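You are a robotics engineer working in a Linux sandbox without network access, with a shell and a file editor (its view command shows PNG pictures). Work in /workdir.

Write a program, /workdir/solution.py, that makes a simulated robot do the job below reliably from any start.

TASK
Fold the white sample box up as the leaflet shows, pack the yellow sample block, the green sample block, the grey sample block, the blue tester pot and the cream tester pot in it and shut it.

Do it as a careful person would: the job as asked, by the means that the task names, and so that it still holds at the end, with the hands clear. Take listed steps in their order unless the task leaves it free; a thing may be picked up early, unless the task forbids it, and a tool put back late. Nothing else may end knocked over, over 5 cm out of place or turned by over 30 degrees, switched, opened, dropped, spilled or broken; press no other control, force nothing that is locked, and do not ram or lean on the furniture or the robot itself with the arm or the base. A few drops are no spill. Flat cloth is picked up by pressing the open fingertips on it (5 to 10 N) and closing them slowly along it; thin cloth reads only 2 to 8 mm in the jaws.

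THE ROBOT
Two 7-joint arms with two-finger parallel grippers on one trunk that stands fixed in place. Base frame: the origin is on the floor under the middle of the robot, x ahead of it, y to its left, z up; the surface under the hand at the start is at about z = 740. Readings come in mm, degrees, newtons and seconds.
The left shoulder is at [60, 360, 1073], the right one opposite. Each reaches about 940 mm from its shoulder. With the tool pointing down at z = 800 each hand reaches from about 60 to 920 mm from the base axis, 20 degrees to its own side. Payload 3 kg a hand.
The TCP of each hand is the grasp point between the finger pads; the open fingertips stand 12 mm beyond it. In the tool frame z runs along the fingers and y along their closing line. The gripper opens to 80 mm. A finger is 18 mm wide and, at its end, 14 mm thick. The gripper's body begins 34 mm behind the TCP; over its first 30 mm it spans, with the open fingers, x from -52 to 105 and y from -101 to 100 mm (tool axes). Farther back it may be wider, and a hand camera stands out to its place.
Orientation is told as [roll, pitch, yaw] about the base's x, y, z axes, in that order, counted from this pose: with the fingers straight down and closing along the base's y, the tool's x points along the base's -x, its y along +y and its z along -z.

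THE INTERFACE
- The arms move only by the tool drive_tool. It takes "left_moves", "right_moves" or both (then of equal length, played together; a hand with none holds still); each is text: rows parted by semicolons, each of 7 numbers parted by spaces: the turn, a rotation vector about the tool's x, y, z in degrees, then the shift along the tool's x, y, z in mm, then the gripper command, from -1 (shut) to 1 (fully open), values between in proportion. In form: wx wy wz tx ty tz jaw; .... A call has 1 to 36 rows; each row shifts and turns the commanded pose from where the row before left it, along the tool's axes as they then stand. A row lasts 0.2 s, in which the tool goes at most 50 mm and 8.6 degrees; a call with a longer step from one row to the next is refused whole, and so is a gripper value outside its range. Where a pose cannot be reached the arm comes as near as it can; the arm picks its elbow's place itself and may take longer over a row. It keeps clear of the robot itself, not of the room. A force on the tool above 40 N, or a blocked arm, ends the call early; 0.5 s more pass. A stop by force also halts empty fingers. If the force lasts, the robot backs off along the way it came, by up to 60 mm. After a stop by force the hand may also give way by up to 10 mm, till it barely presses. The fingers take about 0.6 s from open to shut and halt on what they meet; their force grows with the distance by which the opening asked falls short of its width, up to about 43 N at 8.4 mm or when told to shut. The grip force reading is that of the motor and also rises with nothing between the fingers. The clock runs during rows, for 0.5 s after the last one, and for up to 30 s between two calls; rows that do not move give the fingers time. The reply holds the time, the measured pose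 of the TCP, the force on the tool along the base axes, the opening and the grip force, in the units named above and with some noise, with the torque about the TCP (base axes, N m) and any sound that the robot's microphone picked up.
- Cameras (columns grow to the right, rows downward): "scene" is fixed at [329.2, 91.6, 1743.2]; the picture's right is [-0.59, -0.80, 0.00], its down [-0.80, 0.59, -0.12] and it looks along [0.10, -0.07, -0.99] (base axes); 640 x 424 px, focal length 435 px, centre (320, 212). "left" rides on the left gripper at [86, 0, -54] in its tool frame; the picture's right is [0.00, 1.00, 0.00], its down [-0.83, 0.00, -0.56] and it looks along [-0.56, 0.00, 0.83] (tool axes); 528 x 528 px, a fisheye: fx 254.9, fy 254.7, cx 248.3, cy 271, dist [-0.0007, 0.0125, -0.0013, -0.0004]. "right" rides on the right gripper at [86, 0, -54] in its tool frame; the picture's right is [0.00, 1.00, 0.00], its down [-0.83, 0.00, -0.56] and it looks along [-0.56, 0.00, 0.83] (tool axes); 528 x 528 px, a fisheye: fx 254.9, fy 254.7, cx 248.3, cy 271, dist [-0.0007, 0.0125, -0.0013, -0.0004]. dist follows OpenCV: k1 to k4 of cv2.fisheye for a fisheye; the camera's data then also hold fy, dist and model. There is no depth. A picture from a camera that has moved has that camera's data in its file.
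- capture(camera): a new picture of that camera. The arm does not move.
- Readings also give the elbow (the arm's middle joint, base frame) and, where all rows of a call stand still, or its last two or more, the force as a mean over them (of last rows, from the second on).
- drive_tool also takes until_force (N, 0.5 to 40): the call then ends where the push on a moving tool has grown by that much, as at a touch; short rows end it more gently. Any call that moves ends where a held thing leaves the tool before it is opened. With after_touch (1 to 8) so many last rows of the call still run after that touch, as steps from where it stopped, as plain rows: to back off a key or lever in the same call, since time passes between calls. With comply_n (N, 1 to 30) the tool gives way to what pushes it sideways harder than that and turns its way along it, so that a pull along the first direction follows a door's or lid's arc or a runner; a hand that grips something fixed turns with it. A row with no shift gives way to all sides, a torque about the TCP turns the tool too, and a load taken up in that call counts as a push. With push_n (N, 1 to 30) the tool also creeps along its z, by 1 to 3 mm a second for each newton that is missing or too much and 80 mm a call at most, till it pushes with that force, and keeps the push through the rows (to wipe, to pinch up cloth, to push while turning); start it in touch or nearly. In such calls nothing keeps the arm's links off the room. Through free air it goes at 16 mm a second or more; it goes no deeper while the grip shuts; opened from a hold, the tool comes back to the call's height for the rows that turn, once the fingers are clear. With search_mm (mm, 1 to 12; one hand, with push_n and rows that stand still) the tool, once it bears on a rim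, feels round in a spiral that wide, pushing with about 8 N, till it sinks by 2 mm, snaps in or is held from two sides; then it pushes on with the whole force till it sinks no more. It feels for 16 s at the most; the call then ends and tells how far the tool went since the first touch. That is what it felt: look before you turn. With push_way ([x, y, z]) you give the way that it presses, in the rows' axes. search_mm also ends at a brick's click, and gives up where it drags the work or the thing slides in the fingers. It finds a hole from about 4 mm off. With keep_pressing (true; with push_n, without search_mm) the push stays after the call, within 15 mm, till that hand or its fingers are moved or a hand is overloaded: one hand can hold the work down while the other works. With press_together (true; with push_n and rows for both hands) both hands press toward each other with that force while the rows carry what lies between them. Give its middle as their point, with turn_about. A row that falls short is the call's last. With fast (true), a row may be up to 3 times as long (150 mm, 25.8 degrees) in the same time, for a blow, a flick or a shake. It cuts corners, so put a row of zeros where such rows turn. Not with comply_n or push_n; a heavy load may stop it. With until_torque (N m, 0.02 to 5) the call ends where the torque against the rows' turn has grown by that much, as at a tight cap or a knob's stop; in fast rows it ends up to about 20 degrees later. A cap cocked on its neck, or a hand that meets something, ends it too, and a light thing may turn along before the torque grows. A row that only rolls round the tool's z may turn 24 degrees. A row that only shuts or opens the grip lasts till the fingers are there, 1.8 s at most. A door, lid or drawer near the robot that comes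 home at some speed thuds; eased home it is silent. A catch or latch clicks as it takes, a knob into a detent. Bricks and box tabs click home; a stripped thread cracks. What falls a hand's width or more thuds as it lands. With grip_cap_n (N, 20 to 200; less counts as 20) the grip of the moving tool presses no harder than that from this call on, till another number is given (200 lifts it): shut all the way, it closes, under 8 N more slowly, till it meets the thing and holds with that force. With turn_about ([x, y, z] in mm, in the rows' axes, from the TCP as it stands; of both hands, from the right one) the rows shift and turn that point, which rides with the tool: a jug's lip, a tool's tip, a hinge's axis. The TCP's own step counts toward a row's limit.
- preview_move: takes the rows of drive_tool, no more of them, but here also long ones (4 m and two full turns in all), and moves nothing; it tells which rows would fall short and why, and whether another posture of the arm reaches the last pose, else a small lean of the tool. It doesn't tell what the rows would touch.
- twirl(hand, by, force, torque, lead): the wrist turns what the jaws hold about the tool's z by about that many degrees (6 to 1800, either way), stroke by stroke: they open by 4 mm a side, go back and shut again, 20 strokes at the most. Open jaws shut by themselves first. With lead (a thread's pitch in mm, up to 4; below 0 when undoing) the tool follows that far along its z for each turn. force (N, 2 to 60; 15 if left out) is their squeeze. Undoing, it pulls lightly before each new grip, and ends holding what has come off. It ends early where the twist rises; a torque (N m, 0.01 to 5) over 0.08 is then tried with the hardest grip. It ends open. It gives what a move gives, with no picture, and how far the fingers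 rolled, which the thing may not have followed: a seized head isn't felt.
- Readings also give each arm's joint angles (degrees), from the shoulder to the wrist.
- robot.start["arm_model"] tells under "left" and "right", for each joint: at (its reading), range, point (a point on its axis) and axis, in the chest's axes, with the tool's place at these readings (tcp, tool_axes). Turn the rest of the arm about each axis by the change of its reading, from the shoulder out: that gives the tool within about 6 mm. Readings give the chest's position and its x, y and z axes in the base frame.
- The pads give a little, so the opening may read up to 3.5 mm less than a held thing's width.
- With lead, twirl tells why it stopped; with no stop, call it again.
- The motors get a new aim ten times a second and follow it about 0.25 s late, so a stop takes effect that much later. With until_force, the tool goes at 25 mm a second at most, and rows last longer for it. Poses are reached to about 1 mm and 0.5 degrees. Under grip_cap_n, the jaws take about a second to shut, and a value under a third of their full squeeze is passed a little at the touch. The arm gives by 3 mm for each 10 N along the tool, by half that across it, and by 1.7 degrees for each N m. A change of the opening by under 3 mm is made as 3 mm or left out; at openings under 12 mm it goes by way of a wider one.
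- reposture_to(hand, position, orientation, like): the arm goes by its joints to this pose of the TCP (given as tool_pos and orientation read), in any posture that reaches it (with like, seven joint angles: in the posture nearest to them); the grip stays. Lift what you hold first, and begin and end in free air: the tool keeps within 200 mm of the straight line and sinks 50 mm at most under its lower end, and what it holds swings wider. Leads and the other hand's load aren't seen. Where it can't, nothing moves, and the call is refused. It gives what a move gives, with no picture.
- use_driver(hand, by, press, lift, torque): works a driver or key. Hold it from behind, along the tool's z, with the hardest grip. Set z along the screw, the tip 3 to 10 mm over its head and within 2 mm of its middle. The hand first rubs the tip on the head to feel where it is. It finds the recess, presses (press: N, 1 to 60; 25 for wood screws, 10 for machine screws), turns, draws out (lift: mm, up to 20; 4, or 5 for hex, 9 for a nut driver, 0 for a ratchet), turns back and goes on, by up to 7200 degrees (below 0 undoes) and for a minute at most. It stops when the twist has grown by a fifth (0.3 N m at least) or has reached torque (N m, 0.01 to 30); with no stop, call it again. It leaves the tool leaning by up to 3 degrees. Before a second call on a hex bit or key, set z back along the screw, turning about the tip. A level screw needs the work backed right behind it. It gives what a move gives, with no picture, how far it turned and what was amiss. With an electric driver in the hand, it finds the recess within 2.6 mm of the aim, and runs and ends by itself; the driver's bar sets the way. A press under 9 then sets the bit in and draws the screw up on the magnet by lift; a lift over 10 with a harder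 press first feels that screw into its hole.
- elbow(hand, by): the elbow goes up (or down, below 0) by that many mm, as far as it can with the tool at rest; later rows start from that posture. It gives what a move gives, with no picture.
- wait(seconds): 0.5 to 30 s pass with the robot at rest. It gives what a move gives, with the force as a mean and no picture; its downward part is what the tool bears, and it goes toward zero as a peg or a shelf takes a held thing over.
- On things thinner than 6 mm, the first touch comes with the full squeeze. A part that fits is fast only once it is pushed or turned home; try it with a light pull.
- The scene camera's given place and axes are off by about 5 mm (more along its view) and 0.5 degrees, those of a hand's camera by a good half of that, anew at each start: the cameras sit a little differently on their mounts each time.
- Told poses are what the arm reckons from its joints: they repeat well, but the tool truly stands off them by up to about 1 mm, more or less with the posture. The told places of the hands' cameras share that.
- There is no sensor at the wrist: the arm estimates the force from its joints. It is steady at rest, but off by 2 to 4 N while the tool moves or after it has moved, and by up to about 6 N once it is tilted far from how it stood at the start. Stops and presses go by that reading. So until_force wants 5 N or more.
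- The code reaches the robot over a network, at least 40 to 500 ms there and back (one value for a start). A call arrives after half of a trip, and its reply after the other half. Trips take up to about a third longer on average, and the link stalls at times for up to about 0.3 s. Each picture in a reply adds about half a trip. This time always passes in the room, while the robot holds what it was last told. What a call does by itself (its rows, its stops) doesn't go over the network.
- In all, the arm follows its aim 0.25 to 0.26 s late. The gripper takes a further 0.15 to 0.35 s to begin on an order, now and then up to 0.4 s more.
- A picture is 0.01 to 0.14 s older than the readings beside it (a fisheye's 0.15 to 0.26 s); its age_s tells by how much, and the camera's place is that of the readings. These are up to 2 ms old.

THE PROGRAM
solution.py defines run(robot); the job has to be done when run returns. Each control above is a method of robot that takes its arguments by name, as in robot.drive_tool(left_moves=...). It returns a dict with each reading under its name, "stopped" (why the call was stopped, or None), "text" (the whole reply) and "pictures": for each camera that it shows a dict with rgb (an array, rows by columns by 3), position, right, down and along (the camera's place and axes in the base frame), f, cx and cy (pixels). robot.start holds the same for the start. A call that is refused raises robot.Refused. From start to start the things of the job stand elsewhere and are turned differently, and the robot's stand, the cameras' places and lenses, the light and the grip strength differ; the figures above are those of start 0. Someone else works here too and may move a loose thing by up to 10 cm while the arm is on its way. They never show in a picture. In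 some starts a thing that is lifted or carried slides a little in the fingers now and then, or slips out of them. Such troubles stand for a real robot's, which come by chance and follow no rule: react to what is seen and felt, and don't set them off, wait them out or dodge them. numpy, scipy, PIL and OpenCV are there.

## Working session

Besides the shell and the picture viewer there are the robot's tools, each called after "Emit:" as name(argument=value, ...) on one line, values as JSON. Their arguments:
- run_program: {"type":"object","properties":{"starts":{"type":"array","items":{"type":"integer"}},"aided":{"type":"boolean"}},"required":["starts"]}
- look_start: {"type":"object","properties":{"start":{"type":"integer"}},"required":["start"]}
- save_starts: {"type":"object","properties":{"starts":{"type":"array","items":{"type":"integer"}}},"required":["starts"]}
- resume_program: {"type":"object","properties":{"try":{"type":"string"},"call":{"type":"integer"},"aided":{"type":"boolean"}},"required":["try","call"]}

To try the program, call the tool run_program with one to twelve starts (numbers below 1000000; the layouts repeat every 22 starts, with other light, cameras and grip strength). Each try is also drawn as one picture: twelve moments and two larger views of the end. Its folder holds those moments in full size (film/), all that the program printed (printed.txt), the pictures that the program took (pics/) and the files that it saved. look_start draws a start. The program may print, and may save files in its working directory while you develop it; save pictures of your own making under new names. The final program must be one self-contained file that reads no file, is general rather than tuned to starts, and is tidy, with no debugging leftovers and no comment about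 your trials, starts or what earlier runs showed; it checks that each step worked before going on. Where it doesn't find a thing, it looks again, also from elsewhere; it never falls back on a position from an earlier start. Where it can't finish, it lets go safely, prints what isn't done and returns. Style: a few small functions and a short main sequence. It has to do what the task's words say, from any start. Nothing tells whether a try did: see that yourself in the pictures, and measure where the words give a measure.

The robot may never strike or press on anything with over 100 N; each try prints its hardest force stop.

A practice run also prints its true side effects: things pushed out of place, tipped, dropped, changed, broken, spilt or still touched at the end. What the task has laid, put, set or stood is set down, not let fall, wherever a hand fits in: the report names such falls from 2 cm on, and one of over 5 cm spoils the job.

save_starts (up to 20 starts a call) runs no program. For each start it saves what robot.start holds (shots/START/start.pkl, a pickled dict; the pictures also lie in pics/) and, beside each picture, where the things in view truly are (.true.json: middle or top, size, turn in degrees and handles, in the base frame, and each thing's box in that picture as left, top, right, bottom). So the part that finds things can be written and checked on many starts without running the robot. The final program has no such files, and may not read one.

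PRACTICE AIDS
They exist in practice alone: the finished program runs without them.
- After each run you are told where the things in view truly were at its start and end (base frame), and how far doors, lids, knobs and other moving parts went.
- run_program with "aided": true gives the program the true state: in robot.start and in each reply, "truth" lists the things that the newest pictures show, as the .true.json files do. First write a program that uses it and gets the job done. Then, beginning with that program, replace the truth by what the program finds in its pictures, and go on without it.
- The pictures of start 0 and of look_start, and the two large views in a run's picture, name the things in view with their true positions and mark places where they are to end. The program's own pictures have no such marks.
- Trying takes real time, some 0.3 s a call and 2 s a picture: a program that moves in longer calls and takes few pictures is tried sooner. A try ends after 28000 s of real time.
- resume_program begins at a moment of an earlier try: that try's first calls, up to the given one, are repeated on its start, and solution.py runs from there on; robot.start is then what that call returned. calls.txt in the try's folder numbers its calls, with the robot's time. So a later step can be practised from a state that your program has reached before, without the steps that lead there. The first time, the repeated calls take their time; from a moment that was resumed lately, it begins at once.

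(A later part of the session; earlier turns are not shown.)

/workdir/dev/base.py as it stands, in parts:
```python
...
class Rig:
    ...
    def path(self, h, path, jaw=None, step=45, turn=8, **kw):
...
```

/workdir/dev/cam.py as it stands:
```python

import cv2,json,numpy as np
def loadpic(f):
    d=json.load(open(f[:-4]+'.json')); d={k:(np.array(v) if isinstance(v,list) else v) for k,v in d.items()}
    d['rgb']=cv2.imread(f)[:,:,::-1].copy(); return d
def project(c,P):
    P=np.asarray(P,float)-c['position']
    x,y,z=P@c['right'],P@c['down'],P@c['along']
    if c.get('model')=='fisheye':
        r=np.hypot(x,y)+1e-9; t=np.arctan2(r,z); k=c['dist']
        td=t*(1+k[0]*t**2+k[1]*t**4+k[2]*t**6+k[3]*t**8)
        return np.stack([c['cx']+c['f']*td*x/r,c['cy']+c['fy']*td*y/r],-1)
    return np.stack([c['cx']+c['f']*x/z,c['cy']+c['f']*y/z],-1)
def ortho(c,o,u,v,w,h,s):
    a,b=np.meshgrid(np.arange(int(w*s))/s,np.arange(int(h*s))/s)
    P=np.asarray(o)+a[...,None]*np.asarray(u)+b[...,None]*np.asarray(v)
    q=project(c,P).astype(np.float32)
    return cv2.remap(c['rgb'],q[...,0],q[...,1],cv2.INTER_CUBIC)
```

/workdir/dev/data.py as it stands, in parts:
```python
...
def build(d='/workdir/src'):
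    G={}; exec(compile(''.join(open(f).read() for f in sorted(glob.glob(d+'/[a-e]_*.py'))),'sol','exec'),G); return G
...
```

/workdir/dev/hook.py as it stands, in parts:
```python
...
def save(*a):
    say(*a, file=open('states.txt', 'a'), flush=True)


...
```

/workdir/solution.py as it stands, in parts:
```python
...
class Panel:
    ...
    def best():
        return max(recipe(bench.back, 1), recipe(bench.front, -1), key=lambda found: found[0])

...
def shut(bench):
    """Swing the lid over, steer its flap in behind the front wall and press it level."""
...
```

Emit:
run_program(starts=[2000,2001,2002,2003,2004,2005,2006,2007,2008,2009,2010,2011])

```text
start 2000: the program ran to its end; ended at 2562 s after 1095 calls; force stops 0; side effects: none; picture: runs/103_start2000/film.png
truly, at the start (base frame, mm): white sample box middle [744.0, 167.0, 742.0], turned -10.0 degrees; yellow sample block middle [533.0, 152.0, 749.0], turned 63.0 degrees; white sample box inside top [744.0, 168.0, 743.0], turned -10.0 degrees; green sample block middle [572.0, 378.0, 749.0], turned 165.0 degrees; grey sample block middle [531.0, -108.0, 749.0], turned 29.0 degrees; blue tester pot middle [504.0, 32.0, 749.0], turned 66.0 degrees; cream tester pot middle [535.0, 237.0, 749.0], turned -178.0 degrees; white sample box inner wall middle [717.0, 10.0, 742.0], turned to 0.0 degrees (shut 90.0, open 0.0); leaflet middle [351.0, 144.0, 873.0], turned 93.0 degrees; utility room door lever middle [284.0, 641.0, 1021.0], turned to -0.0 degrees (shut 0.0, open 40.0); white sample box wall top middle [721.0, 37.0, 742.0], turned to 0.0 degrees (shut 90.0, open 0.0); white sample box left front ear middle [622.0, 79.0, 742.0], turned to 0.0 degrees (shut 90.0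, open 0.0); white sample box front wall middle [726.0, 63.0, 742.0], turned to 0.0 degrees (shut 90.0, open 0.0); white sample box left back ear middle [658.0, 288.0, 742.0], turned to -0.0 degrees (shut 90.0, open 0.0); white sample box left lid wing middle [685.0, 388.0, 741.0], turned to 0.0 degrees (shut 90.0, open 0.0); white sample box right front ear middle [829.0, 43.0, 742.0], turned to 0.0 degrees (shut 90.0, open 0.0)
truly, at the end (base frame, mm): white sample box inside top [649.0, -124.0, 743.0], turned 2.0 degrees; white sample box wall top middle [651.0, -204.0, 789.0], turned to 90.2 degrees (shut 90.0, open 0.0); white sample box front wall middle [651.0, -208.0, 765.0], turned to 89.4 degrees (shut 90.0, open 0.0); white sample box inner wall middle [651.0, -201.0, 765.0], turned to 88.9 degrees (shut 90.0, open 0.0); white sample box lid flap middle [651.0, -196.0, 763.0], turned to 84.7 degrees (shut 90.0, open 0.0); white sample box lid middle [648.0, -119.0, 785.0], turned to 95.0 degrees (shut 90.0, open 0.0); white sample box right side middle [730.0, -123.0, 765.0], turned to 89.6 degrees (shut 90.0, open 0.0); white sample box right lid wing middle [726.0, -118.0, 767.0], turned to 89.0 degrees (shut 90.0, open 0.0); orange scrap tray middle [610.0, -430.0, 752.0], turned 90.0 degrees; worn piston seal middle [730.0, -470.0, 747.0], turned 90.0 degrees; white sample box left lid wing middle [571.0, -124.0, 767.0], turned to 87.8 degrees (shut 90.0, open 0.0); white sample box left side middle [567.0, -129.0, 765.0], turned to 89.6 degrees (shut 90.0, open 0.0); brass gland middle [660.0, -620.0, 855.0], turned 90.0 degrees; blue packing ring middle [660.0, -620.0, 843.0], turned 90.0 degrees; leather packing ring middle [660.0, -620.0, 832.0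], turned 90.0 degrees; blue packing ring middle [660.0, -620.0, 821.0], turned 90.0 degrees
truly, parts that move: white sample box inner wall turns from 90 (shut) to 0 (open) degrees: 0 at the start, -1.4 to 105.8 on the way, 88.9 at the end; utility room door lever turns from 0 (shut) to 40 (open) degrees: -0 at the start, -0 to -0 on the way, -0 at the end; white sample box wall top turns from 90 (shut) to 0 (open) degrees: 0 at the start, -0.3 to 97.9 on the way, 90.2 at the end; white sample box left front ear turns from 90 (shut) to 0 (open) degrees: 0 at the start, -14.9 to 145.9 on the way, 89.6 at the end; white sample box front wall turns from 90 (shut) to 0 (open) degrees: 0 at the start, -1.8 to 90.6 on the way, 89.4 at the end; white sample box left back ear turns from 90 (shut) to 0 (open) degrees: -0 at the start, -14.9 to 146.3 on the way, 89.4 at the end; white sample box left lid wing turns from 90 (shut) to 0 (open) degrees: 0 at the start, 0 to 154.5 on the way, 87.8 at the end; white sample box right front ear turns from 90 (shut) to 0 (open) degrees: 0 at the start, -11.8 to 146.3 on the way, 89.6 at the end
Trouble: the card did not fold
The box is folded, packed and shut.

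start 2001: the program ran to its end; ended at 1899 s after 933 calls; force stops 1, the hardest at 40 N; side effects: none; picture: runs/103_start2001/film.png
truly, at the start (base frame, mm): white sample box middle [441.0, -51.0, 741.0], turned 159.0 degrees; yellow sample block middle [569.0, 179.0, 749.0], turned -111.0 degrees; white sample box inside top [440.0, -52.0, 743.0], turned 159.0 degrees; green sample block middle [633.0, 22.0, 751.0], turned 135.0 degrees; grey sample block middle [620.0, -140.0, 749.0], turned -78.0 degrees; blue tester pot middle [590.0, -207.0, 749.0], turned -85.0 degrees; cream tester pot middle [626.0, 102.0, 749.0], turned 24.0 degrees; white sample box left lid wing middle [455.0, -279.0, 741.0], turned to 0.0 degrees (shut 90.0, open 0.0); white sample box left back ear middle [501.0, -186.0, 741.0], turned to 0.0 degrees (shut 90.0, open 0.0); white sample box lid middle [367.0, -242.0, 741.0], turned to -0.0 degrees (shut 90.0, open 0.0); white sample box back wall middle [403.0, -149.0, 741.0], turned to -0.0 degrees (shut 90.0, open 0.0); white sample box left side middle [539.0, -88.0, 741.0], turned to -0.0 degrees (shut 90.0, open 0.0); white sample box lid flap middle [333.0, -331.0, 741.0], turned to 0.0 degrees (shut 90.0, open 0.0); sprayer pump barrel middle [854.0, 343.0, 815.0], turned -60.0 degrees; white sample box right lid wing middle [277.0, -211.0, 741.0], turned to 0.0 degrees (shut 90.0, open 0.0); white sample box right back ear middle [305.0, -111.0, 741.0], turned to 0.0 degrees (shut 90.0, open 0.0)
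truly, at the end (base frame, mm): white sample box middle [455.0, 136.0, 741.0], turned -172.0 degrees; white sample box inside top [455.0, 134.0, 743.0], turned -172.0 degrees; white sample box wall top middle [443.0, 214.0, 788.0], turned to 90.7 degrees (shut 90.0, open 0.0); white sample box left lid wing middle [532.0, 143.0, 769.0], turned to 88.7 degrees (shut 90.0, open 0.0); white sample box left side middle [535.0, 148.0, 765.0], turned to 89.5 degrees (shut 90.0, open 0.0); orange scrap tray middle [590.0, 430.0, 752.0], turned -90.0 degrees; white sample box front wall middle [443.0, 217.0, 765.0], turned to 89.4 degrees (shut 90.0, open 0.0); white sample box lid flap middle [445.0, 205.0, 766.0], turned to 85.9 degrees (shut 90.0, open 0.0); white sample box inner wall middle [444.0, 210.0, 765.0], turned to 88.4 degrees (shut 90.0, open 0.0); white sample box lid middle [456.0, 129.0, 787.0], turned to 93.8 degrees (shut 90.0, open 0.0); sprayer pump barrel middle [854.0, 343.0, 815.0], turned -60.0 degrees; brass gland middle [540.0, 620.0, 855.0], turned -90.0 degrees; blue packing ring middle [540.0, 620.0, 843.0], turned -90.0 degrees; worn piston seal middle [470.0, 470.0, 747.0], turned -90.0 degrees; leather packing ring middle [540.0, 620.0, 832.0], turned -90.0 degrees; leaflet middle [837.0, -72.0, 873.0], turned -82.0 degrees
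truly, parts that move: white sample box left lid wing turns from 90 (shut) to 0 (open) degrees: 0 at the start, 0 to 153 on the way, 88.7 at the end; white sample box left back ear turns from 90 (shut) to 0 (open) degrees: 0 at the start, -18.2 to 146.6 on the way, 89.4 at the end; white sample box lid turns from 90 (shut) to 0 (open) degrees: -0 at the start, -0.6 to 93.8 on the way, 93.8 at the end; white sample box back wall turns from 90 (shut) to 0 (open) degrees: -0 at the start, -0.4 to 90.5 on the way, 87.4 at the end; white sample box left side turns from 90 (shut) to 0 (open) degrees: -0 at the start, -0 to 142.5 on the way, 89.5 at the end; white sample box lid flap turns from 90 (shut) to 0 (open) degrees: 0 at the start, 0 to 124.5 on the way, 85.9 at the end; white sample box right lid wing turns from 90 (shut) to 0 (open) degrees: 0 at the start, 0 to 156.8 on the way, 88.9 at the end; white sample box right back ear turns from 90 (shut) to 0 (open) degrees: 0 at the start, -26.1 to 145.3 on the way, 89.4 at the end
Trouble: the right arm was held up
The box is folded, packed and shut.

start 2002: the program ran to its end; ended at 1827 s after 908 calls; force stops 2, the hardest at 40 N; side effects: none; picture: runs/103_start2002/film.png
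truly, at the start (base frame, mm): white sample box middle [379.0, 91.0, 742.0], turned -19.0 degrees; yellow sample block middle [633.0, 239.0, 749.0], turned 62.0 degrees; white sample box inside top [380.0, 92.0, 743.0], turned -19.0 degrees; green sample block middle [595.0, 147.0, 749.0], turned -93.0 degrees; grey sample block middle [646.0, 64.0, 749.0], turned -69.0 degrees; blue tester pot middle [531.0, -123.0, 749.0], turned 6.0 degrees; cream tester pot middle [524.0, -201.0, 749.0], turned -131.0 degrees; leaflet middle [811.0, 24.0, 873.0], turned -94.0 degrees; white sample box lid flap middle [478.0, 375.0, 741.0], turned to -0.0 degrees (shut 90.0, open 0.0); white sample box lid middle [446.0, 284.0, 741.0], turned to 0.1 degrees (shut 90.0, open 0.0); white sample box right lid wing middle [537.0, 256.0, 741.0], turned to 0.0 degrees (shut 90.0, open 0.0); white sample box left lid wing middle [357.0, 319.0, 741.0], turned to 0.0 degrees (shut 90.0, open 0.0); white sample box back wall middle [413.0, 190.0, 742.0], turned to -0.1 degrees (shut 90.0, open 0.0); utility room door lever middle [866.0, -491.0, 1021.0], turned to -0.0 degrees (shut 0.0, open 40.0); white sample box right back ear middle [512.0, 155.0, 742.0], turned to -0.0 degrees (shut 90.0, open 0.0); white sample box left back ear middle [314.0, 224.0, 742.0], turned to -0.0 degrees (shut 90.0, open 0.0)
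truly, at the end (base frame, mm): white sample box middle [443.0, -126.0, 741.0], turned -4.0 degrees; white sample box inside top [443.0, -124.0, 743.0], turned -4.0 degrees; utility room door lever middle [866.0, -491.0, 1021.0], turned to -0.0 degrees (shut 0.0, open 40.0); white sample box wall top middle [438.0, -204.0, 789.0], turned to 90.4 degrees (shut 90.0, open 0.0); white sample box right side middle [525.0, -132.0, 765.0], turned to 89.6 degrees (shut 90.0, open 0.0); white sample box front wall middle [438.0, -208.0, 765.0], turned to 89.4 degrees (shut 90.0, open 0.0); white sample box right lid wing middle [521.0, -127.0, 767.0], turned to 88.7 degrees (shut 90.0, open 0.0); white sample box inner wall middle [438.0, -201.0, 765.0], turned to 88.7 degrees (shut 90.0, open 0.0); white sample box lid flap middle [438.0, -196.0, 763.0], turned to 85.4 degrees (shut 90.0, open 0.0); white sample box lid middle [443.0, -120.0, 785.0], turned to 94.4 degrees (shut 90.0, open 0.0); sprayer pump barrel middle [804.0, 493.0, 815.0], turned -60.0 degrees
truly, parts that move: white sample box lid flap turns from 90 (shut) to 0 (open) degrees: -0 at the start, -0 to 123.3 on the way, 85.4 at the end; white sample box lid turns from 90 (shut) to 0 (open) degrees: 0.1 at the start, -0.4 to 94.4 on the way, 94.4 at the end; white sample box right lid wing turns from 90 (shut) to 0 (open) degrees: 0 at the start, 0 to 156.1 on the way, 88.7 at the end; white sample box left lid wing turns from 90 (shut) to 0 (open) degrees: 0 at the start, 0 to 154.8 on the way, 88.5 at the end; white sample box back wall turns from 90 (shut) to 0 (open) degrees: -0.1 at the start, -0.7 to 90.5 on the way, 88 at the end; utility room door lever turns from 0 (shut) to 40 (open) degrees: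 -0 at the start, -0 to -0 on the way, -0 at the end; white sample box right back ear turns from 90 (shut) to 0 (open) degrees: -0 at the start, -19.9 to 145 on the way, 89.4 at the end; white sample box left back ear turns from 90 (shut) to 0 (open) degrees: -0 at the start, -24.1 to 146.1 on the way, 89.4 at the end
The box is folded, packed and shut.

start 2003: the program ran to its end; ended at 2439 s after 1046 calls; force stops 0; side effects: none; picture: runs/103_start2003/film.png
truly, at the start (base frame, mm): white sample box middle [734.0, 64.0, 742.0], turned 164.0 degrees; yellow sample block middle [447.0, -153.0, 749.0], turned -168.0 degrees; white sample box inside top [734.0, 63.0, 743.0], turned 164.0 degrees; green sample block middle [523.0, 6.0, 749.0], turned -103.0 degrees; grey sample block middle [545.0, 124.0, 749.0], turned 68.0 degrees; blue tester pot middle [599.0, 259.0, 749.0], turned 72.0 degrees; cream tester pot middle [594.0, 326.0, 749.0], turned 15.0 degrees; white sample box right lid wing middle [587.0, -111.0, 741.0], turned to 0.0 degrees (shut 90.0, open 0.0); leaflet middle [356.0, 133.0, 873.0], turned 85.0 degrees; white sample box right back ear middle [605.0, -8.0, 742.0], turned to -0.0 degrees (shut 90.0, open 0.0); white sample box lid middle [680.0, -133.0, 741.0], turned to 0.1 degrees (shut 90.0, open 0.0); white sample box right front ear middle [662.0, 196.0, 742.0], turned to 0.0 degrees (shut 90.0, open 0.0); white sample box lid flap middle [654.0, -225.0, 741.0], turned to -0.0 degrees (shut 90.0, open 0.0); white sample box back wall middle [706.0, -37.0, 742.0], turned to -0.1 degrees (shut 90.0, open 0.0); white sample box left lid wing middle [770.0, -162.0, 741.0], turned to 0.0 degrees (shut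 90.0, open 0.0); white sample box right side middle [633.0, 93.0, 742.0], turned to -0.0 degrees (shut 90.0, open 0.0)
truly, at the end (base frame, mm): white sample box inside top [644.0, 125.0, 743.0], turned 175.0 degrees; white sample box wall top middle [651.0, 205.0, 788.0], turned to 91.0 degrees (shut 90.0, open 0.0); white sample box front wall middle [651.0, 208.0, 765.0], turned to 89.4 degrees (shut 90.0, open 0.0); white sample box inner wall middle [650.0, 201.0, 765.0], turned to 88.2 degrees (shut 90.0, open 0.0); white sample box lid flap middle [650.0, 197.0, 763.0], turned to 85.6 degrees (shut 90.0, open 0.0); white sample box lid middle [643.0, 120.0, 785.0], turned to 94.3 degrees (shut 90.0, open 0.0); white sample box left lid wing middle [721.0, 116.0, 767.0], turned to 88.6 degrees (shut 90.0, open 0.0); white sample box left side middle [725.0, 120.0, 765.0], turned to 89.6 degrees (shut 90.0, open 0.0); orange scrap tray middle [610.0, -430.0, 752.0], turned 90.0 degrees; white sample box right lid wing middle [566.0, 130.0, 767.0], turned to 89.1 degrees (shut 90.0, open 0.0); white sample box right side middle [563.0, 134.0, 765.0], turned to 89.8 degrees (shut 90.0, open 0.0); worn piston seal middle [730.0, -470.0, 747.0], turned 90.0 degrees; brass gland middle [660.0, -620.0, 855.0], turned 90.0 degrees; blue packing ring middle [660.0, -620.0, 843.0], turned 90.0 degrees; leather packing ring middle [660.0, -620.0, 832.0], turned 90.0 degrees; blue packing ring middle [660.0, -620.0, 821.0], turned 90.0 degrees
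truly, parts that move: white sample box right lid wing turns from 90 (shut) to 0 (open) degrees: 0 at the start, 0 to 158.2 on the way, 89.1 at the end; white sample box right back ear turns from 90 (shut) to 0 (open) degrees: -0 at the start, -26.8 to 146.1 on the way, 89.5 at the end; white sample box lid turns from 90 (shut) to 0 (open) degrees: 0.1 at the start, -0.9 to 94.3 on the way, 94.3 at the end; white sample box right front ear turns from 90 (shut) to 0 (open) degrees: 0 at the start, -26.8 to 145.8 on the way, 89.6 at the end; white sample box lid flap turns from 90 (shut) to 0 (open) degrees: -0 at the start, -0 to 123.8 on the way, 85.6 at the end; white sample box back wall turns from 90 (shut) to 0 (open) degrees: -0.1 at the start, -1.1 to 90.5 on the way, 88.2 at the end; white sample box left lid wing turns from 90 (shut) to 0 (open) degrees: 0 at the start, 0 to 152.8 on the way, 88.6 at the end; white sample box right side turns from 90 (shut) to 0 (open) degrees: -0 at the start, -0 to 145.6 on the way, 89.8 at the end
Trouble: the right arm has no room
Trouble: a sample slipped out of the fingers
The box is folded, packed and shut.

start 2004: the program ran to its end; ended at 1856 s after 913 calls; force stops 1, the hardest at 40 N; side effects: none; picture: runs/103_start2004/film.png
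truly, at the start (base frame, mm): white sample box middle [434.0, 49.0, 741.0], turned 159.0 degrees; yellow sample block middle [598.0, 226.0, 749.0], turned -42.0 degrees; white sample box inside top [434.0, 47.0, 743.0], turned 159.0 degrees; green sample block middle [634.0, 76.0, 749.0], turned 110.0 degrees; grey sample block middle [620.0, -25.0, 749.0], turned -24.0 degrees; blue tester pot middle [584.0, -122.0, 749.0], turned -66.0 degrees; cream tester pot middle [573.0, -242.0, 749.0], turned 90.0 degrees; white sample box inner wall middle [491.0, 197.0, 741.0], turned to 0.0 degrees (shut 90.0, open 0.0); white sample box wall top middle [481.0, 172.0, 741.0], turned to -0.0 degrees (shut 90.0, open 0.0); white sample box left front ear middle [571.0, 112.0, 741.0], turned to -0.0 degrees (shut 90.0, open 0.0); white sample box front wall middle [472.0, 147.0, 741.0], turned to -0.0 degrees (shut 90.0, open 0.0); white sample box left lid wing middle [449.0, -180.0, 741.0], turned to 0.0 degrees (shut 90.0, open 0.0); white sample box lid flap middle [328.0, -232.0, 741.0], turned to 0.0 degrees (shut 90.0, open 0.0); white sample box lid middle [362.0, -143.0, 741.0], turned to 0.0 degrees (shut 90.0, open 0.0); white sample box left back ear middle [495.0, -86.0, 741.0], turned to 0.0 degrees (shut 90.0, open 0.0); white sample box right front ear middle [374.0, 187.0, 741.0], turned to -0.0 degrees (shut 90.0, open 0.0)
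truly, at the end (base frame, mm): white sample box inside top [435.0, 123.0, 743.0], turned -176.0 degrees; white sample box wall top middle [429.0, 203.0, 789.0], turned to 89.7 degrees (shut 90.0, open 0.0); sprayer pump barrel middle [804.0, 393.0, 815.0], turned -60.0 degrees; utility room door lever middle [866.0, -591.0, 1021.0], turned to -0.0 degrees (shut 0.0, open 40.0); white sample box left side middle [517.0, 130.0, 765.0], turned to 89.6 degrees (shut 90.0, open 0.0); white sample box left lid wing middle [513.0, 125.0, 767.0], turned to 88.6 degrees (shut 90.0, open 0.0); white sample box front wall middle [429.0, 206.0, 765.0], turned to 89.4 degrees (shut 90.0, open 0.0); white sample box inner wall middle [430.0, 199.0, 765.0], turned to 89.4 degrees (shut 90.0, open 0.0); white sample box lid flap middle [430.0, 194.0, 763.0], turned to 84.8 degrees (shut 90.0, open 0.0); white sample box lid middle [436.0, 117.0, 785.0], turned to 94.9 degrees (shut 90.0, open 0.0); orange scrap tray middle [540.0, 480.0, 752.0], turned -90.0 degrees
truly, parts that move: white sample box inner wall turns from 90 (shut) to 0 (open) degrees: 0 at the start, -1.2 to 107.2 on the way, 89.4 at the end; white sample box wall top turns from 90 (shut) to 0 (open) degrees: -0 at the start, -0.3 to 94.6 on the way, 89.7 at the end; white sample box left front ear turns from 90 (shut) to 0 (open) degrees: -0 at the start, -13.5 to 146.1 on the way, 89.6 at the end; white sample box front wall turns from 90 (shut) to 0 (open) degrees: -0 at the start, -0.1 to 90.6 on the way, 89.4 at the end; white sample box left lid wing turns from 90 (shut) to 0 (open) degrees: 0 at the start, 0 to 153 on the way, 88.6 at the end; white sample box lid flap turns from 90 (shut) to 0 (open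) degrees: 0 at the start, 0 to 120.2 on the way, 84.8 at the end; white sample box lid turns from 90 (shut) to 0 (open) degrees: 0 at the start, -0.5 to 94.9 on the way, 94.9 at the end; white sample box left back ear turns from 90 (shut) to 0 (open) degrees: 0 at the start, -13.4 to 145.6 on the way, 89.4 at the end
Trouble: the cream tester pot was not grasped
The box is folded, packed and shut.

start 2005: the program ran to its end; ended at 1759 s after 873 calls; force stops 1, the hardest at 40 N; side effects: none; picture: runs/103_start2005/film.png
truly, at the start (base frame, mm): white sample box middle [486.0, 22.0, 741.0], turned 144.0 degrees; yellow sample block middle [742.0, 109.0, 749.0], turned -97.0 degrees; white sample box inside top [485.0, 21.0, 743.0], turned 144.0 degrees; green sample block middle [730.0, 203.0, 749.0], turned 152.0 degrees; grey sample block middle [719.0, -6.0, 749.0], turned -111.0 degrees; blue tester pot middle [659.0, -103.0, 749.0], turned -121.0 degrees; cream tester pot middle [739.0, -188.0, 749.0], turned 41.0 degrees; white sample box left back ear middle [510.0, -124.0, 741.0], turned to 0.0 degrees (shut 90.0, open 0.0); white sample box left side middle [571.0, -39.0, 741.0], turned to -0.0 degrees (shut 90.0, open 0.0); white sample box left lid wing middle [441.0, -203.0, 741.0], turned to 0.0 degrees (shut 90.0, open 0.0); white sample box right front ear middle [463.0, 170.0, 741.0], turned to -0.0 degrees (shut 90.0, open 0.0); white sample box back wall middle [424.0, -64.0, 741.0], turned to -0.0 degrees (shut 90.0, open 0.0); white sample box inner wall middle [578.0, 151.0, 741.0], turned to -0.0 degrees (shut 90.0, open 0.0); white sample box wall top middle [563.0, 129.0, 741.0], turned to -0.0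 degrees (shut 90.0, open 0.0); white sample box lid middle [366.0, -145.0, 741.0], turned to -0.0 degrees (shut 90.0, open 0.0); white sample box front wall middle [547.0, 107.0, 741.0], turned to -0.0 degrees (shut 90.0, open 0.0)
truly, at the end (base frame, mm): white sample box inside top [469.0, 122.0, 743.0], turned -176.0 degrees; white sample box wall top middle [464.0, 202.0, 789.0], turned to 89.9 degrees (shut 90.0, open 0.0); white sample box front wall middle [464.0, 206.0, 765.0], turned to 89.4 degrees (shut 90.0, open 0.0); white sample box inner wall middle [464.0, 198.0, 765.0], turned to 89.2 degrees (shut 90.0, open 0.0); white sample box lid flap middle [465.0, 194.0, 766.0], turned to 85.6 degrees (shut 90.0, open 0.0); white sample box left lid wing middle [547.0, 125.0, 768.0], turned to 88.7 degrees (shut 90.0, open 0.0); white sample box left side middle [551.0, 129.0, 765.0], turned to 89.6 degrees (shut 90.0, open 0.0); white sample box lid middle [470.0, 117.0, 787.0], turned to 94.0 degrees (shut 90.0, open 0.0); orange scrap tray middle [640.0, 480.0, 752.0], turned -90.0 degrees; worn piston seal middle [520.0, 520.0, 747.0], turned -90.0 degrees
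truly, parts that move: white sample box left back ear turns from 90 (shut) to 0 (open) degrees: 0 at the start, -17.9 to 146.1 on the way, 89.4 at the end; white sample box left side turns from 90 (shut) to 0 (open) degrees: -0 at the start, -0 to 142.4 on the way, 89.6 at the end; white sample box left lid wing turns from 90 (shut) to 0 (open) degrees: 0 at the start, 0 to 152.9 on the way, 88.7 at the end; white sample box right front ear turns from 90 (shut) to 0 (open) degrees: -0 at the start, -26.2 to 145.8 on the way, 89.6 at the end; white sample box back wall turns from 90 (shut) to 0 (open) degrees: -0 at the start, -2.8 to 90.5 on the way, 87.4 at the end; white sample box inner wall turns from 90 (shut) to 0 (open) degrees: -0 at the start, -1.4 to 108.2 on the way, 89.2 at the end; white sample box wall top turns from 90 (shut) to 0 (open) degrees: -0 at the start, -0.3 to 97.7 on the way, 89.9 at the end; white sample box lid turns from 90 (shut) to 0 (open) degrees: -0 at the start, -0.4 to 94 on the way, 94 at the end
Trouble: a sample slipped out of the fingers
The box is folded, packed and shut.

start 2006: the program ran to its end; ended at 1923 s after 835 calls; force stops 1, the hardest at 40 N; side effects: none; picture: runs/103_start2006/film.png
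truly, at the start (base frame, mm): white sample box middle [427.0, 6.0, 742.0], turned -2.0 degrees; yellow sample block middle [610.0, 243.0, 749.0], turned 153.0 degrees; white sample box inside top [427.0, 8.0, 743.0], turned -2.0 degrees; green sample block middle [633.0, 125.0, 749.0], turned -52.0 degrees; grey sample block middle [612.0, -97.0, 749.0], turned 76.0 degrees; blue tester pot middle [544.0, -192.0, 749.0], turned -110.0 degrees; cream tester pot middle [615.0, -207.0, 749.0], turned 18.0 degrees; white sample box right lid wing middle [531.0, 210.0, 741.0], turned to 0.0 degrees (shut 90.0, open 0.0); sprayer pump barrel middle [804.0, 393.0, 815.0], turned -60.0 degrees; white sample box right back ear middle [536.0, 106.0, 742.0], turned to -0.0 degrees (shut 90.0, open 0.0); white sample box lid middle [435.0, 211.0, 741.0], turned to 0.1 degrees (shut 90.0, open 0.0); white sample box lid flap middle [439.0, 306.0, 741.0], turned to -0.0 degrees (shut 90.0, open 0.0); white sample box right front ear middle [527.0, -106.0, 742.0], turned to 0.0 degrees (shut 90.0, open 0.0); orange scrap tray middle [540.0, 480.0, 752.0], turned -90.0 degrees; white sample box back wall middle [431.0, 111.0, 742.0], turned to -0.1 degrees (shut 90.0, open 0.0); white sample box inner wall middle [420.0, -153.0, 742.0], turned to 0.0 degrees (shut 90.0, open 0.0)
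truly, at the end (base frame, mm): white sample box middle [426.0, -128.0, 741.0], turned -1.0 degrees; white sample box inside top [426.0, -127.0, 743.0], turned -1.0 degrees; sprayer pump barrel middle [804.0, 393.0, 815.0], turned -60.0 degrees; white sample box wall top middle [425.0, -207.0, 789.0], turned to 89.5 degrees (shut 90.0, open 0.0); white sample box right front ear middle [477.0, -207.0, 765.0], turned to 89.6 degrees (shut 90.0, open 0.0); utility room door lever middle [866.0, -591.0, 1021.0], turned to -0.0 degrees (shut 0.0, open 40.0); white sample box right side middle [508.0, -129.0, 765.0], turned to 89.6 degrees (shut 90.0, open 0.0); white sample box right lid wing middle [503.0, -125.0, 767.0], turned to 88.5 degrees (shut 90.0, open 0.0); white sample box front wall middle [425.0, -210.0, 765.0], turned to 89.4 degrees (shut 90.0, open 0.0); white sample box inner wall middle [425.0, -203.0, 765.0], turned to 89.7 degrees (shut 90.0, open 0.0); white sample box lid flap middle [425.0, -199.0, 763.0], turned to 85.2 degrees (shut 90.0, open 0.0); white sample box lid middle [426.0, -122.0, 785.0], turned to 94.6 degrees (shut 90.0, open 0.0); orange scrap tray middle [540.0, 480.0, 752.0], turned -90.0 degrees; leaflet middle [784.0, -42.0, 873.0], turned -91.0 degrees
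truly, parts that move: white sample box right lid wing turns from 90 (shut) to 0 (open) degrees: 0 at the start, 0 to 155.2 on the way, 88.5 at the end; white sample box right back ear turns from 90 (shut) to 0 (open) degrees: -0 at the start, -19.2 to 145.2 on the way, 89.4 at the end; white sample box lid turns from 90 (shut) to 0 (open) degrees: 0.1 at the start, -0.6 to 94.6 on the way, 94.6 at the end; white sample box lid flap turns from 90 (shut) to 0 (open) degrees: -0 at the start, -0 to 122.9 on the way, 85.2 at the end; white sample box right front ear turns from 90 (shut) to 0 (open) degrees: 0 at the start, -19.2 to 146.4 on the way, 89.6 at the end; white sample box back wall turns from 90 (shut) to 0 (open) degrees: -0.1 at the start, -1.3 to 90.5 on the way, 87.9 at the end; white sample box inner wall turns from 90 (shut) to 0 (open) degrees: 0 at the start, -1.1 to 107 on the way, 89.7 at the end; white sample box right side turns from 90 (shut) to 0 (open) degrees: -0 at the start, -0 to 142.8 on the way, 89.6 at the end
Trouble: the green sample block was not grasped
Trouble: the left arm was held up
The box is folded, packed and shut.

start 2007: the program ran to its end; ended at 3160 s after 1390 calls; force stops 1, the hardest at 40 N; side effects: none; picture: runs/103_start2007/film.png
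truly, at the start (base frame, mm): white sample box middle [734.0, 27.0, 741.0], turned 0.0 degrees; yellow sample block middle [583.0, -51.0, 751.0], turned 71.0 degrees; white sample box inside top [734.0, 28.0, 743.0], turned 0.0 degrees; green sample block middle [710.0, -228.0, 749.0], turned -80.0 degrees; grey sample block middle [569.0, 22.0, 749.0], turned 0.0 degrees; blue tester pot middle [587.0, 103.0, 751.0], turned 147.0 degrees; cream tester pot middle [622.0, 237.0, 752.0], turned -9.0 degrees; sprayer pump barrel middle [396.0, -393.0, 815.0], turned 120.0 degrees; white sample box left lid wing middle [638.0, 235.0, 741.0], turned to -0.0 degrees (shut 90.0, open 0.0); white sample box left back ear middle [628.0, 131.0, 741.0], turned to 0.0 degrees (shut 90.0, open 0.0); white sample box lid middle [733.0, 232.0, 741.0], turned to 0.0 degrees (shut 90.0, open 0.0); white sample box lid flap middle [732.0, 327.0, 741.0], turned to 0.0 degrees (shut 90.0, open 0.0); white sample box left front ear middle [629.0, -81.0, 741.0], turned to 0.0 degrees (shut 90.0, open 0.0); white sample box back wall middle [733.0, 132.0, 741.0], turned to 0.0 degrees (shut 90.0, open 0.0); leaflet middle [407.0, 29.0, 873.0], turned 98.0 degrees; white sample box left side middle [629.0, 26.0, 741.0], turned to -0.0 degrees (shut 90.0, open 0.0)
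truly, at the end (base frame, mm): white sample box inside top [705.0, -160.0, 743.0], turned 8.0 degrees; white sample box wall top middle [716.0, -239.0, 789.0], turned to 88.7 degrees (shut 90.0, open 0.0); white sample box front wall middle [717.0, -243.0, 765.0], turned to 89.4 degrees (shut 90.0, open 0.0); white sample box inner wall middle [716.0, -236.0, 765.0], turned to 90.5 degrees (shut 90.0, open 0.0); white sample box lid flap middle [715.0, -231.0, 763.0], turned to 85.3 degrees (shut 90.0, open 0.0); white sample box lid middle [705.0, -155.0, 785.0], turned to 94.5 degrees (shut 90.0, open 0.0); orange scrap tray middle [660.0, -480.0, 752.0], turned 90.0 degrees; white sample box left lid wing middle [628.0, -168.0, 767.0], turned to 88.4 degrees (shut 90.0, open 0.0); white sample box left side middle [625.0, -173.0, 765.0], turned to 89.7 degrees (shut 90.0, open 0.0); brass gland middle [710.0, -670.0, 855.0], turned 90.0 degrees; white sample box right lid wing middle [782.0, -147.0, 767.0], turned to 88.5 degrees (shut 90.0, open 0.0); white sample box right side middle [787.0, -151.0, 765.0], turned to 89.6 degrees (shut 90.0, open 0.0); worn piston seal middle [780.0, -520.0, 747.0], turned 90.0 degrees; blue packing ring middle [710.0, -670.0, 843.0], turned 90.0 degrees; leather packing ring middle [710.0, -670.0, 832.0], turned 90.0 degrees; sprayer pump barrel middle [396.0, -393.0, 815.0], turned 120.0 degrees
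truly, parts that move: white sample box left lid wing turns from 90 (shut) to 0 (open) degrees: -0 at the start, -0 to 156.1 on the way, 88.4 at the end; white sample box left back ear turns from 90 (shut) to 0 (open) degrees: 0 at the start, -23.6 to 146.1 on the way, 89.4 at the end; white sample box lid turns from 90 (shut) to 0 (open) degrees: 0 at the start, -1 to 94.5 on the way, 94.5 at the end; white sample box lid flap turns from 90 (shut) to 0 (open) degrees: 0 at the start, 0 to 123.9 on the way, 85.3 at the end; white sample box left front ear turns from 90 (shut) to 0 (open) degrees: 0 at the start, -23.7 to 146.2 on the way, 89.6 at the end; white sample box back wall turns from 90 (shut) to 0 (open) degrees: 0 at the start, -0.3 to 90.5 on the way, 88 at the end; white sample box left side turns from 90 (shut) to 0 (open) degrees: -0 at the start, -0 to 144.5 on the way, 89.7 at the end; white sample box inner wall turns from 90 (shut) to 0 (open) degrees: -0 at the start, -1.2 to 108.8 on the way, 90.5 at the end
Trouble: the right arm has no room
Trouble: the left arm was held up
Trouble: the green sample block was not grasped
Trouble: the cream tester pot cannot be carried to the box
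Trouble: the cream tester pot cannot be carried to the box
Trouble: the cream tester pot cannot be carried to the box
The box is folded, packed and shut.

start 2008: the program ran to its end; ended at 1957 s after 881 calls; force stops 0; side effects: none; picture: runs/103_start2008/film.png
truly, at the start (base frame, mm): white sample box middle [532.0, 50.0, 742.0], turned -165.0 degrees; yellow sample block middle [744.0, 86.0, 749.0], turned -66.0 degrees; white sample box inside top [533.0, 49.0, 743.0], turned -165.0 degrees; green sample block middle [801.0, -148.0, 749.0], turned 101.0 degrees; grey sample block middle [732.0, -32.0, 749.0], turned 107.0 degrees; blue tester pot middle [650.0, 302.0, 749.0], turned -63.0 degrees; cream tester pot middle [715.0, -276.0, 749.0], turned -105.0 degrees; white sample box lid flap middle [609.0, -240.0, 741.0], turned to -0.0 degrees (shut 90.0, open 0.0); white sample box lid middle [585.0, -148.0, 741.0], turned to 0.1 degrees (shut 90.0, open 0.0); white sample box left lid wing middle [677.0, -127.0, 741.0], turned to 0.0 degrees (shut 90.0, open 0.0); white sample box right lid wing middle [494.0, -175.0, 741.0], turned to 0.0 degrees (shut 90.0, open 0.0); white sample box wall top middle [499.0, 178.0, 742.0], turned to 0.0 degrees (shut 90.0, open 0.0); white sample box front wall middle [505.0, 152.0, 742.0], turned to 0.0 degrees (shut 90.0, open 0.0); white sample box inner wall middle [492.0, 204.0, 742.0], turned to 0.0 degrees (shut 90.0, open 0.0); white sample box back wall middle [559.0, -52.0, 742.0], turned to -0.1 degrees (shut 90.0, open 0.0); white sample box right front ear middle [403.0, 127.0, 742.0], turned to 0.0 degrees (shut 90.0, open 0.0)
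truly, at the end (base frame, mm): white sample box inside top [520.0, 124.0, 743.0], turned -173.0 degrees; white sample box wall top middle [509.0, 204.0, 789.0], turned to 90.2 degrees (shut 90.0, open 0.0); white sample box front wall middle [509.0, 207.0, 765.0], turned to 89.4 degrees (shut 90.0, open 0.0); white sample box inner wall middle [510.0, 200.0, 765.0], turned to 88.9 degrees (shut 90.0, open 0.0); white sample box lid flap middle [510.0, 196.0, 763.0], turned to 85.2 degrees (shut 90.0, open 0.0); white sample box lid middle [520.0, 119.0, 785.0], turned to 94.5 degrees (shut 90.0, open 0.0); white sample box left side middle [600.0, 136.0, 765.0], turned to 89.6 degrees (shut 90.0, open 0.0); white sample box right front ear middle [457.0, 197.0, 765.0], turned to 89.6 degrees (shut 90.0, open 0.0); white sample box right lid wing middle [443.0, 112.0, 767.0], turned to 87.8 degrees (shut 90.0, open 0.0); white sample box right side middle [438.0, 115.0, 765.0], turned to 90.0 degrees (shut 90.0, open 0.0)
truly, parts that move: white sample box lid flap turns from 90 (shut) to 0 (open) degrees: -0 at the start, -0 to 123.8 on the way, 85.2 at the end; white sample box lid turns from 90 (shut) to 0 (open) degrees: 0.1 at the start, -0.4 to 94.5 on the way, 94.5 at the end; white sample box left lid wing turns from 90 (shut) to 0 (open) degrees: 0 at the start, 0 to 153 on the way, 89.3 at the end; white sample box right lid wing turns from 90 (shut) to 0 (open) degrees: 0 at the start, 0 to 155.1 on the way, 87.8 at the end; white sample box wall top turns from 90 (shut) to 0 (open) degrees: 0 at the start, -0.3 to 97.3 on the way, 90.2 at the end; white sample box front wall turns from 90 (shut) to 0 (open) degrees: 0 at the start, -1.8 to 90.6 on the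 way, 89.4 at the end; white sample box inner wall turns from 90 (shut) to 0 (open) degrees: 0 at the start, -1.2 to 106.3 on the way, 88.9 at the end; white sample box back wall turns from 90 (shut) to 0 (open) degrees: -0.1 at the start, -1.6 to 90.5 on the way, 87.9 at the end
Trouble: the right arm was held up
Trouble: the right arm was held up
The box is folded, packed and shut.

start 2009: the program ran to its end; ended at 1814 s after 822 calls; force stops 0; side effects: none; picture: runs/103_start2009/film.png
truly, at the start (base frame, mm): white sample box middle [373.0, 95.0, 742.0], turned -168.0 degrees; yellow sample block middle [601.0, 215.0, 749.0], turned 96.0 degrees; white sample box inside top [374.0, 94.0, 743.0], turned -168.0 degrees; green sample block middle [534.0, 200.0, 749.0], turned 5.0 degrees; grey sample block middle [624.0, 109.0, 749.0], turned 38.0 degrees; blue tester pot middle [557.0, -221.0, 749.0], turned 148.0 degrees; cream tester pot middle [618.0, -63.0, 749.0], turned 150.0 degrees; white sample box left front ear middle [454.0, 222.0, 742.0], turned to 0.0 degrees (shut 90.0, open 0.0); white sample box left lid wing middle [509.0, -89.0, 741.0], turned to 0.0 degrees (shut 90.0, open 0.0); sprayer pump barrel middle [804.0, 493.0, 815.0], turned -60.0 degrees; white sample box lid flap middle [435.0, -199.0, 741.0], turned to -0.0 degrees (shut 90.0, open 0.0); orange scrap tray middle [540.0, 580.0, 752.0], turned -90.0 degrees; white sample box lid middle [415.0, -106.0, 741.0], turned to 0.1 degrees (shut 90.0, open 0.0); white sample box inner wall middle [341.0, 250.0, 742.0], turned to 0.0 degrees (shut 90.0, open 0.0); white sample box left side middle [476.0, 117.0, 742.0], turned to -0.0 degrees (shut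 90.0, open 0.0); white sample box wall top middle [346.0, 225.0, 742.0], turned to 0.0 degrees (shut 90.0, open 0.0)
truly, at the end (base frame, mm): white sample box inside top [448.0, 123.0, 743.0], turned 179.0 degrees; utility room door lever middle [866.0, -491.0, 1021.0], turned to -0.0 degrees (shut 0.0, open 40.0); white sample box wall top middle [449.0, 204.0, 788.0], turned to 90.6 degrees (shut 90.0, open 0.0); white sample box left front ear middle [501.0, 203.0, 765.0], turned to 89.6 degrees (shut 90.0, open 0.0); white sample box front wall middle [449.0, 207.0, 765.0], turned to 89.4 degrees (shut 90.0, open 0.0); white sample box inner wall middle [449.0, 200.0, 765.0], turned to 88.5 degrees (shut 90.0, open 0.0); white sample box lid flap middle [449.0, 195.0, 766.0], turned to 85.6 degrees (shut 90.0, open 0.0); white sample box left lid wing middle [526.0, 120.0, 768.0], turned to 88.8 degrees (shut 90.0, open 0.0); white sample box left side middle [530.0, 124.0, 765.0], turned to 89.6 degrees (shut 90.0, open 0.0); leaflet middle [804.0, 100.0, 873.0], turned -91.0 degrees; white sample box lid middle [448.0, 118.0, 787.0], turned to 94.1 degrees (shut 90.0, open 0.0); sprayer pump barrel middle [804.0, 493.0, 815.0], turned -60.0 degrees
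truly, parts that move: white sample box left front ear turns from 90 (shut) to 0 (open) degrees: 0 at the start, -18.9 to 146.2 on the way, 89.6 at the end; white sample box left lid wing turns from 90 (shut) to 0 (open) degrees: 0 at the start, 0 to 152.2 on the way, 88.8 at the end; white sample box lid flap turns from 90 (shut) to 0 (open) degrees: -0 at the start, -0 to 124.1 on the way, 85.6 at the end; white sample box lid turns from 90 (shut) to 0 (open) degrees: 0.1 at the start, -0.4 to 94.1 on the way, 94.1 at the end; white sample box inner wall turns from 90 (shut) to 0 (open) degrees: 0 at the start, -1.2 to 104.1 on the way, 88.5 at the end; white sample box left side turns from 90 (shut) to 0 (open) degrees: -0 at the start, -0 to 142.8 on the way, 89.6 at the end; white sample box wall top turns from 90 (shut) to 0 (open) degrees: 0 at the start, -0.3 to 97.8 on the way, 90.6 at the end; white sample box front wall turns from 90 (shut) to 0 (open) degrees: 0 at the start, -1 to 90.6 on the way, 89.4 at the end
The box is folded, packed and shut.

start 2010: the program ran to its end; ended at 1777 s after 899 calls; force stops 0; side effects: none; picture: runs/103_start2010/film.png
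truly, at the start (base frame, mm): white sample box middle [487.0, -58.0, 741.0], turned 142.0 degrees; yellow sample block middle [636.0, 175.0, 749.0], turned 97.0 degrees; white sample box inside top [486.0, -59.0, 743.0], turned 142.0 degrees; green sample block middle [730.0, 164.0, 749.0], turned 76.0 degrees; grey sample block middle [748.0, 33.0, 749.0], turned -86.0 degrees; blue tester pot middle [732.0, -163.0, 749.0], turned 167.0 degrees; cream tester pot middle [602.0, -266.0, 749.0], turned -86.0 degrees; white sample box right front ear middle [472.0, 91.0, 741.0], turned to -0.0 degrees (shut 90.0, open 0.0); white sample box inner wall middle [586.0, 66.0, 741.0], turned to -0.0 degrees (shut 90.0, open 0.0); white sample box wall top middle [569.0, 46.0, 741.0], turned to -0.0 degrees (shut 90.0, open 0.0); white sample box front wall middle [553.0, 25.0, 741.0], turned to -0.0 degrees (shut 90.0, open 0.0); white sample box left back ear middle [504.0, -205.0, 741.0], turned to 0.0 degrees (shut 90.0, open 0.0); white sample box left side middle [570.0, -123.0, 741.0], turned to -0.0 degrees (shut 90.0, open 0.0); white sample box right side middle [405.0, 7.0, 741.0], turned to 0.0 degrees (shut 90.0, open 0.0); orange scrap tray middle [640.0, 480.0, 752.0], turned -90.0 degrees; white sample box left front ear middle [636.0, -39.0, 741.0], turned to -0.0 degrees (shut 90.0, open 0.0)
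truly, at the end (base frame, mm): white sample box inside top [487.0, 124.0, 743.0], turned -180.0 degrees; white sample box wall top middle [486.0, 205.0, 788.0], turned to 91.1 degrees (shut 90.0, open 0.0); white sample box front wall middle [486.0, 208.0, 765.0], turned to 89.4 degrees (shut 90.0, open 0.0); white sample box inner wall middle [486.0, 201.0, 765.0], turned to 88.0 degrees (shut 90.0, open 0.0); white sample box lid flap middle [486.0, 196.0, 766.0], turned to 85.9 degrees (shut 90.0, open 0.0); white sample box lid middle [487.0, 119.0, 787.0], turned to 93.7 degrees (shut 90.0, open 0.0); white sample box left lid wing middle [564.0, 122.0, 769.0], turned to 88.3 degrees (shut 90.0, open 0.0); white sample box left side middle [568.0, 127.0, 765.0], turned to 89.5 degrees (shut 90.0, open 0.0); orange scrap tray middle [640.0, 480.0, 752.0], turned -90.0 degrees; white sample box right lid wing middle [409.0, 121.0, 769.0], turned to 87.9 degrees (shut 90.0, open 0.0); worn piston seal middle [520.0, 520.0, 747.0], turned -90.0 degrees; white sample box right side middle [405.0, 126.0, 765.0], turned to 89.7 degrees (shut 90.0, open 0.0)
truly, parts that move: white sample box right front ear turns from 90 (shut) to 0 (open) degrees: -0 at the start, -23.8 to 146.2 on the way, 89.6 at the end; white sample box inner wall turns from 90 (shut) to 0 (open) degrees: -0 at the start, -1.1 to 106.8 on the way, 88 at the end; white sample box wall top turns from 90 (shut) to 0 (open) degrees: -0 at the start, -0.2 to 97.2 on the way, 91.1 at the end; white sample box front wall turns from 90 (shut) to 0 (open) degrees: -0 at the start, -2.9 to 90.6 on the way, 89.4 at the end; white sample box left back ear turns from 90 (shut) to 0 (open) degrees: 0 at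 the start, -13.8 to 145.5 on the way, 89.4 at the end; white sample box left side turns from 90 (shut) to 0 (open) degrees: -0 at the start, -0 to 141.1 on the way, 89.5 at the end; white sample box right side turns from 90 (shut) to 0 (open) degrees: 0 at the start, 0 to 144.6 on the way, 89.7 at the end; white sample box left front ear turns from 90 (shut) to 0 (open) degrees: -0 at the start, -13.9 to 146.9 on the way, 89.6 at the end
Trouble: a sample slipped out of the fingers
The box is folded, packed and shut.

start 2011: the program ran to its end; ended at 1957 s after 959 calls; force stops 0; side effects: none; picture: runs/103_start2011/film.png
truly, at the start (base frame, mm): white sample box middle [386.0, 73.0, 742.0], turned -13.0 degrees; yellow sample block middle [600.0, 171.0, 749.0], turned 6.0 degrees; white sample box inside top [387.0, 75.0, 743.0], turned -13.0 degrees; green sample block middle [632.0, 78.0, 749.0], turned 136.0 degrees; grey sample block middle [586.0, -35.0, 749.0], turned -114.0 degrees; blue tester pot middle [586.0, -150.0, 749.0], turned -2.0 degrees; cream tester pot middle [474.0, -211.0, 749.0], turned 113.0 degrees; white sample box right lid wing middle [527.0, 254.0, 741.0], turned to 0.0 degrees (shut 90.0, open 0.0); white sample box right back ear middle [513.0, 151.0, 742.0], turned to -0.0 degrees (shut 90.0, open 0.0); white sample box lid middle [433.0, 273.0, 741.0], turned to 0.1 degrees (shut 90.0, open 0.0); white sample box lid flap middle [455.0, 366.0, 741.0], turned to -0.0 degrees (shut 90.0, open 0.0); white sample box right front ear middle [464.0, -56.0, 742.0], turned to 0.0 degrees (shut 90.0, open 0.0); white sample box back wall middle [410.0, 175.0, 742.0], turned to -0.1 degrees (shut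 90.0, open 0.0); white sample box inner wall middle [350.0, -81.0, 742.0], turned to 0.0 degrees (shut 90.0, open 0.0); leaflet middle [799.0, 64.0, 873.0], turned -85.0 degrees; white sample box right side middle [489.0, 49.0, 742.0], turned to -0.0 degrees (shut 90.0, open 0.0)
truly, at the end (base frame, mm): white sample box inside top [458.0, -124.0, 743.0], turned 5.0 degrees; white sample box wall top middle [466.0, -204.0, 789.0], turned to 90.5 degrees (shut 90.0, open 0.0); sprayer pump barrel middle [804.0, 393.0, 815.0], turned -60.0 degrees; white sample box front wall middle [466.0, -207.0, 765.0], turned to 89.4 degrees (shut 90.0, open 0.0); white sample box lid flap middle [465.0, -195.0, 768.0], turned to 86.4 degrees (shut 90.0, open 0.0); white sample box inner wall middle [465.0, -200.0, 765.0], turned to 88.6 degrees (shut 90.0, open 0.0); utility room door lever middle [866.0, -591.0, 1021.0], turned to -0.0 degrees (shut 0.0, open 40.0); white sample box right lid wing middle [535.0, -114.0, 770.0], turned to 88.6 degrees (shut 90.0, open 0.0); white sample box right side middle [540.0, -118.0, 765.0], turned to 89.5 degrees (shut 90.0, open 0.0); white sample box lid middle [458.0, -118.0, 788.0], turned to 93.2 degrees (shut 90.0, open 0.0); orange scrap tray middle [540.0, 480.0, 752.0], turned -90.0 degrees; leaflet middle [799.0, 64.0, 873.0], turned -85.0 degrees
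truly, parts that move: white sample box right lid wing turns from 90 (shut) to 0 (open) degrees: 0 at the start, 0 to 154.9 on the way, 88.6 at the end; white sample box right back ear turns from 90 (shut) to 0 (open) degrees: -0 at the start, -15.3 to 145.8 on the way, 89.4 at the end; white sample box lid turns from 90 (shut) to 0 (open) degrees: 0.1 at the start, -0.4 to 93.2 on the way, 93.2 at the end; white sample box lid flap turns from 90 (shut) to 0 (open) degrees: -0 at the start, -0 to 123.5 on the way, 86.4 at the end; white sample box right front ear turns from 90 (shut) to 0 (open) degrees: 0 at the start, -15.5 to 146.5 on the way, 89.6 at the end; white sample box back wall turns from 90 (shut) to 0 (open) degrees: -0.1 at the start, -0.7 to 90.5 on the way, 87.3 at the end; white sample box inner wall turns from 90 (shut) to 0 (open) degrees: 0 at the start, -1.3 to 106.5 on the way, 88.6 at the end; white sample box right side turns from 90 (shut) to 0 (open) degrees: -0 at the start, -0 to 141.8 on the way, 89.5 at the end
Trouble: the fingers came down on the grey sample block
Trouble: the left arm has no room
Trouble: the left arm has no room
Trouble: a sample slipped out of the fingers
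The box is folded, packed and shut.
```

```bash
cd /workdir && cp solution.py bak/solution_run103.py && cp -r src bak/src_run103 && cat > dev/sheet.py <<'E'
"""for each try of a run: the last close view of the open box, and the last survey"""
import sys,glob; sys.path[:0]=['/workdir/dev']
from PIL import Image,ImageDraw
ds=sorted(glob.glob('/workdir/runs/%s_start*'%sys.argv[1])); A=Image.new('RGB',(400*4,300*3)); B=Image.new('RGB',(528*4,260*6))
for k,d in enumerate(ds):
    fs=sorted(glob.glob(d+'/pics/*.png'),key=lambda f:int(f.split('/')[-1].split('_')[0]))
    pair=[Image.open(f).convert('RGB').crop((0,20,528,320)) for f in fs[-6:-4]]
    S=Image.new('RGB',(1056,300)); [S.paste(p,(528*i,0)) for i,p in enumerate(pair)]
    yield_=None
    S.save('/tmp/open%d.png'%k)
    for i,f in enumerate(fs[-2:]): B.paste(Image.open(f).convert('RGB').crop((0,30,528,290)),(1056*(k%2)+528*i,260*(k//2)))
    ImageDraw.Draw(B).text((1056*(k%2)+4,260*(k//2)+4),d[-4:],fill='yellow')
B.save('/tmp/shut.png')
import json,numpy as np
from data import *
G=build()
for k,d in enumerate(ds):
    fs=sorted(glob.glob(d+'/pics/*.png'),key=lambda f:int(f.split('/')[-1].split('_')[0])); near=loadpic(fs[-4]); p=np.array(near['position']); best=[]
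    c=p+np.array(near['along'])*(p[2]-760)/-near['along'][2]
    for f in fs[-6:-4]:
        v=G['View'](loadpic(f),np.zeros(6)); b=G['Bench'].__new__(G['Bench'])
        poses=G['grid']((p[0]-60,p[0]+60,8),(-260,260,8),(-12,12,4)); poses=np.vstack([poses,poses+[0,0,180]]); q,s=G['fit']([v],G['CARD'],G['TRAY'],poses,8)
        l=v.lens; x,y,z=(np.array([*q[:2],760])-v.place)@v.axes; r=np.hypot(x,y); t=np.arctan2(r,z)/r; best.append((s-t*r,f,l['cx']+l['f']*t*x,l['cy']+l['fy']*t*y))
    _,f,u,w=max(best); im=Image.open(f).convert('RGB').crop((u-100,w-75,u+100,w+75)).resize((400,300),Image.LANCZOS).point(lambda v:255*(v/255)**.7)
    ImageDraw.Draw(im).text((4,4),d[-4:],fill='yellow'); A.paste(im,(400*(k%4),300*(k//4)))
A.save('/tmp/open.png')
E
python3 dev/sheet.py 103
```

```text
(no output)
```

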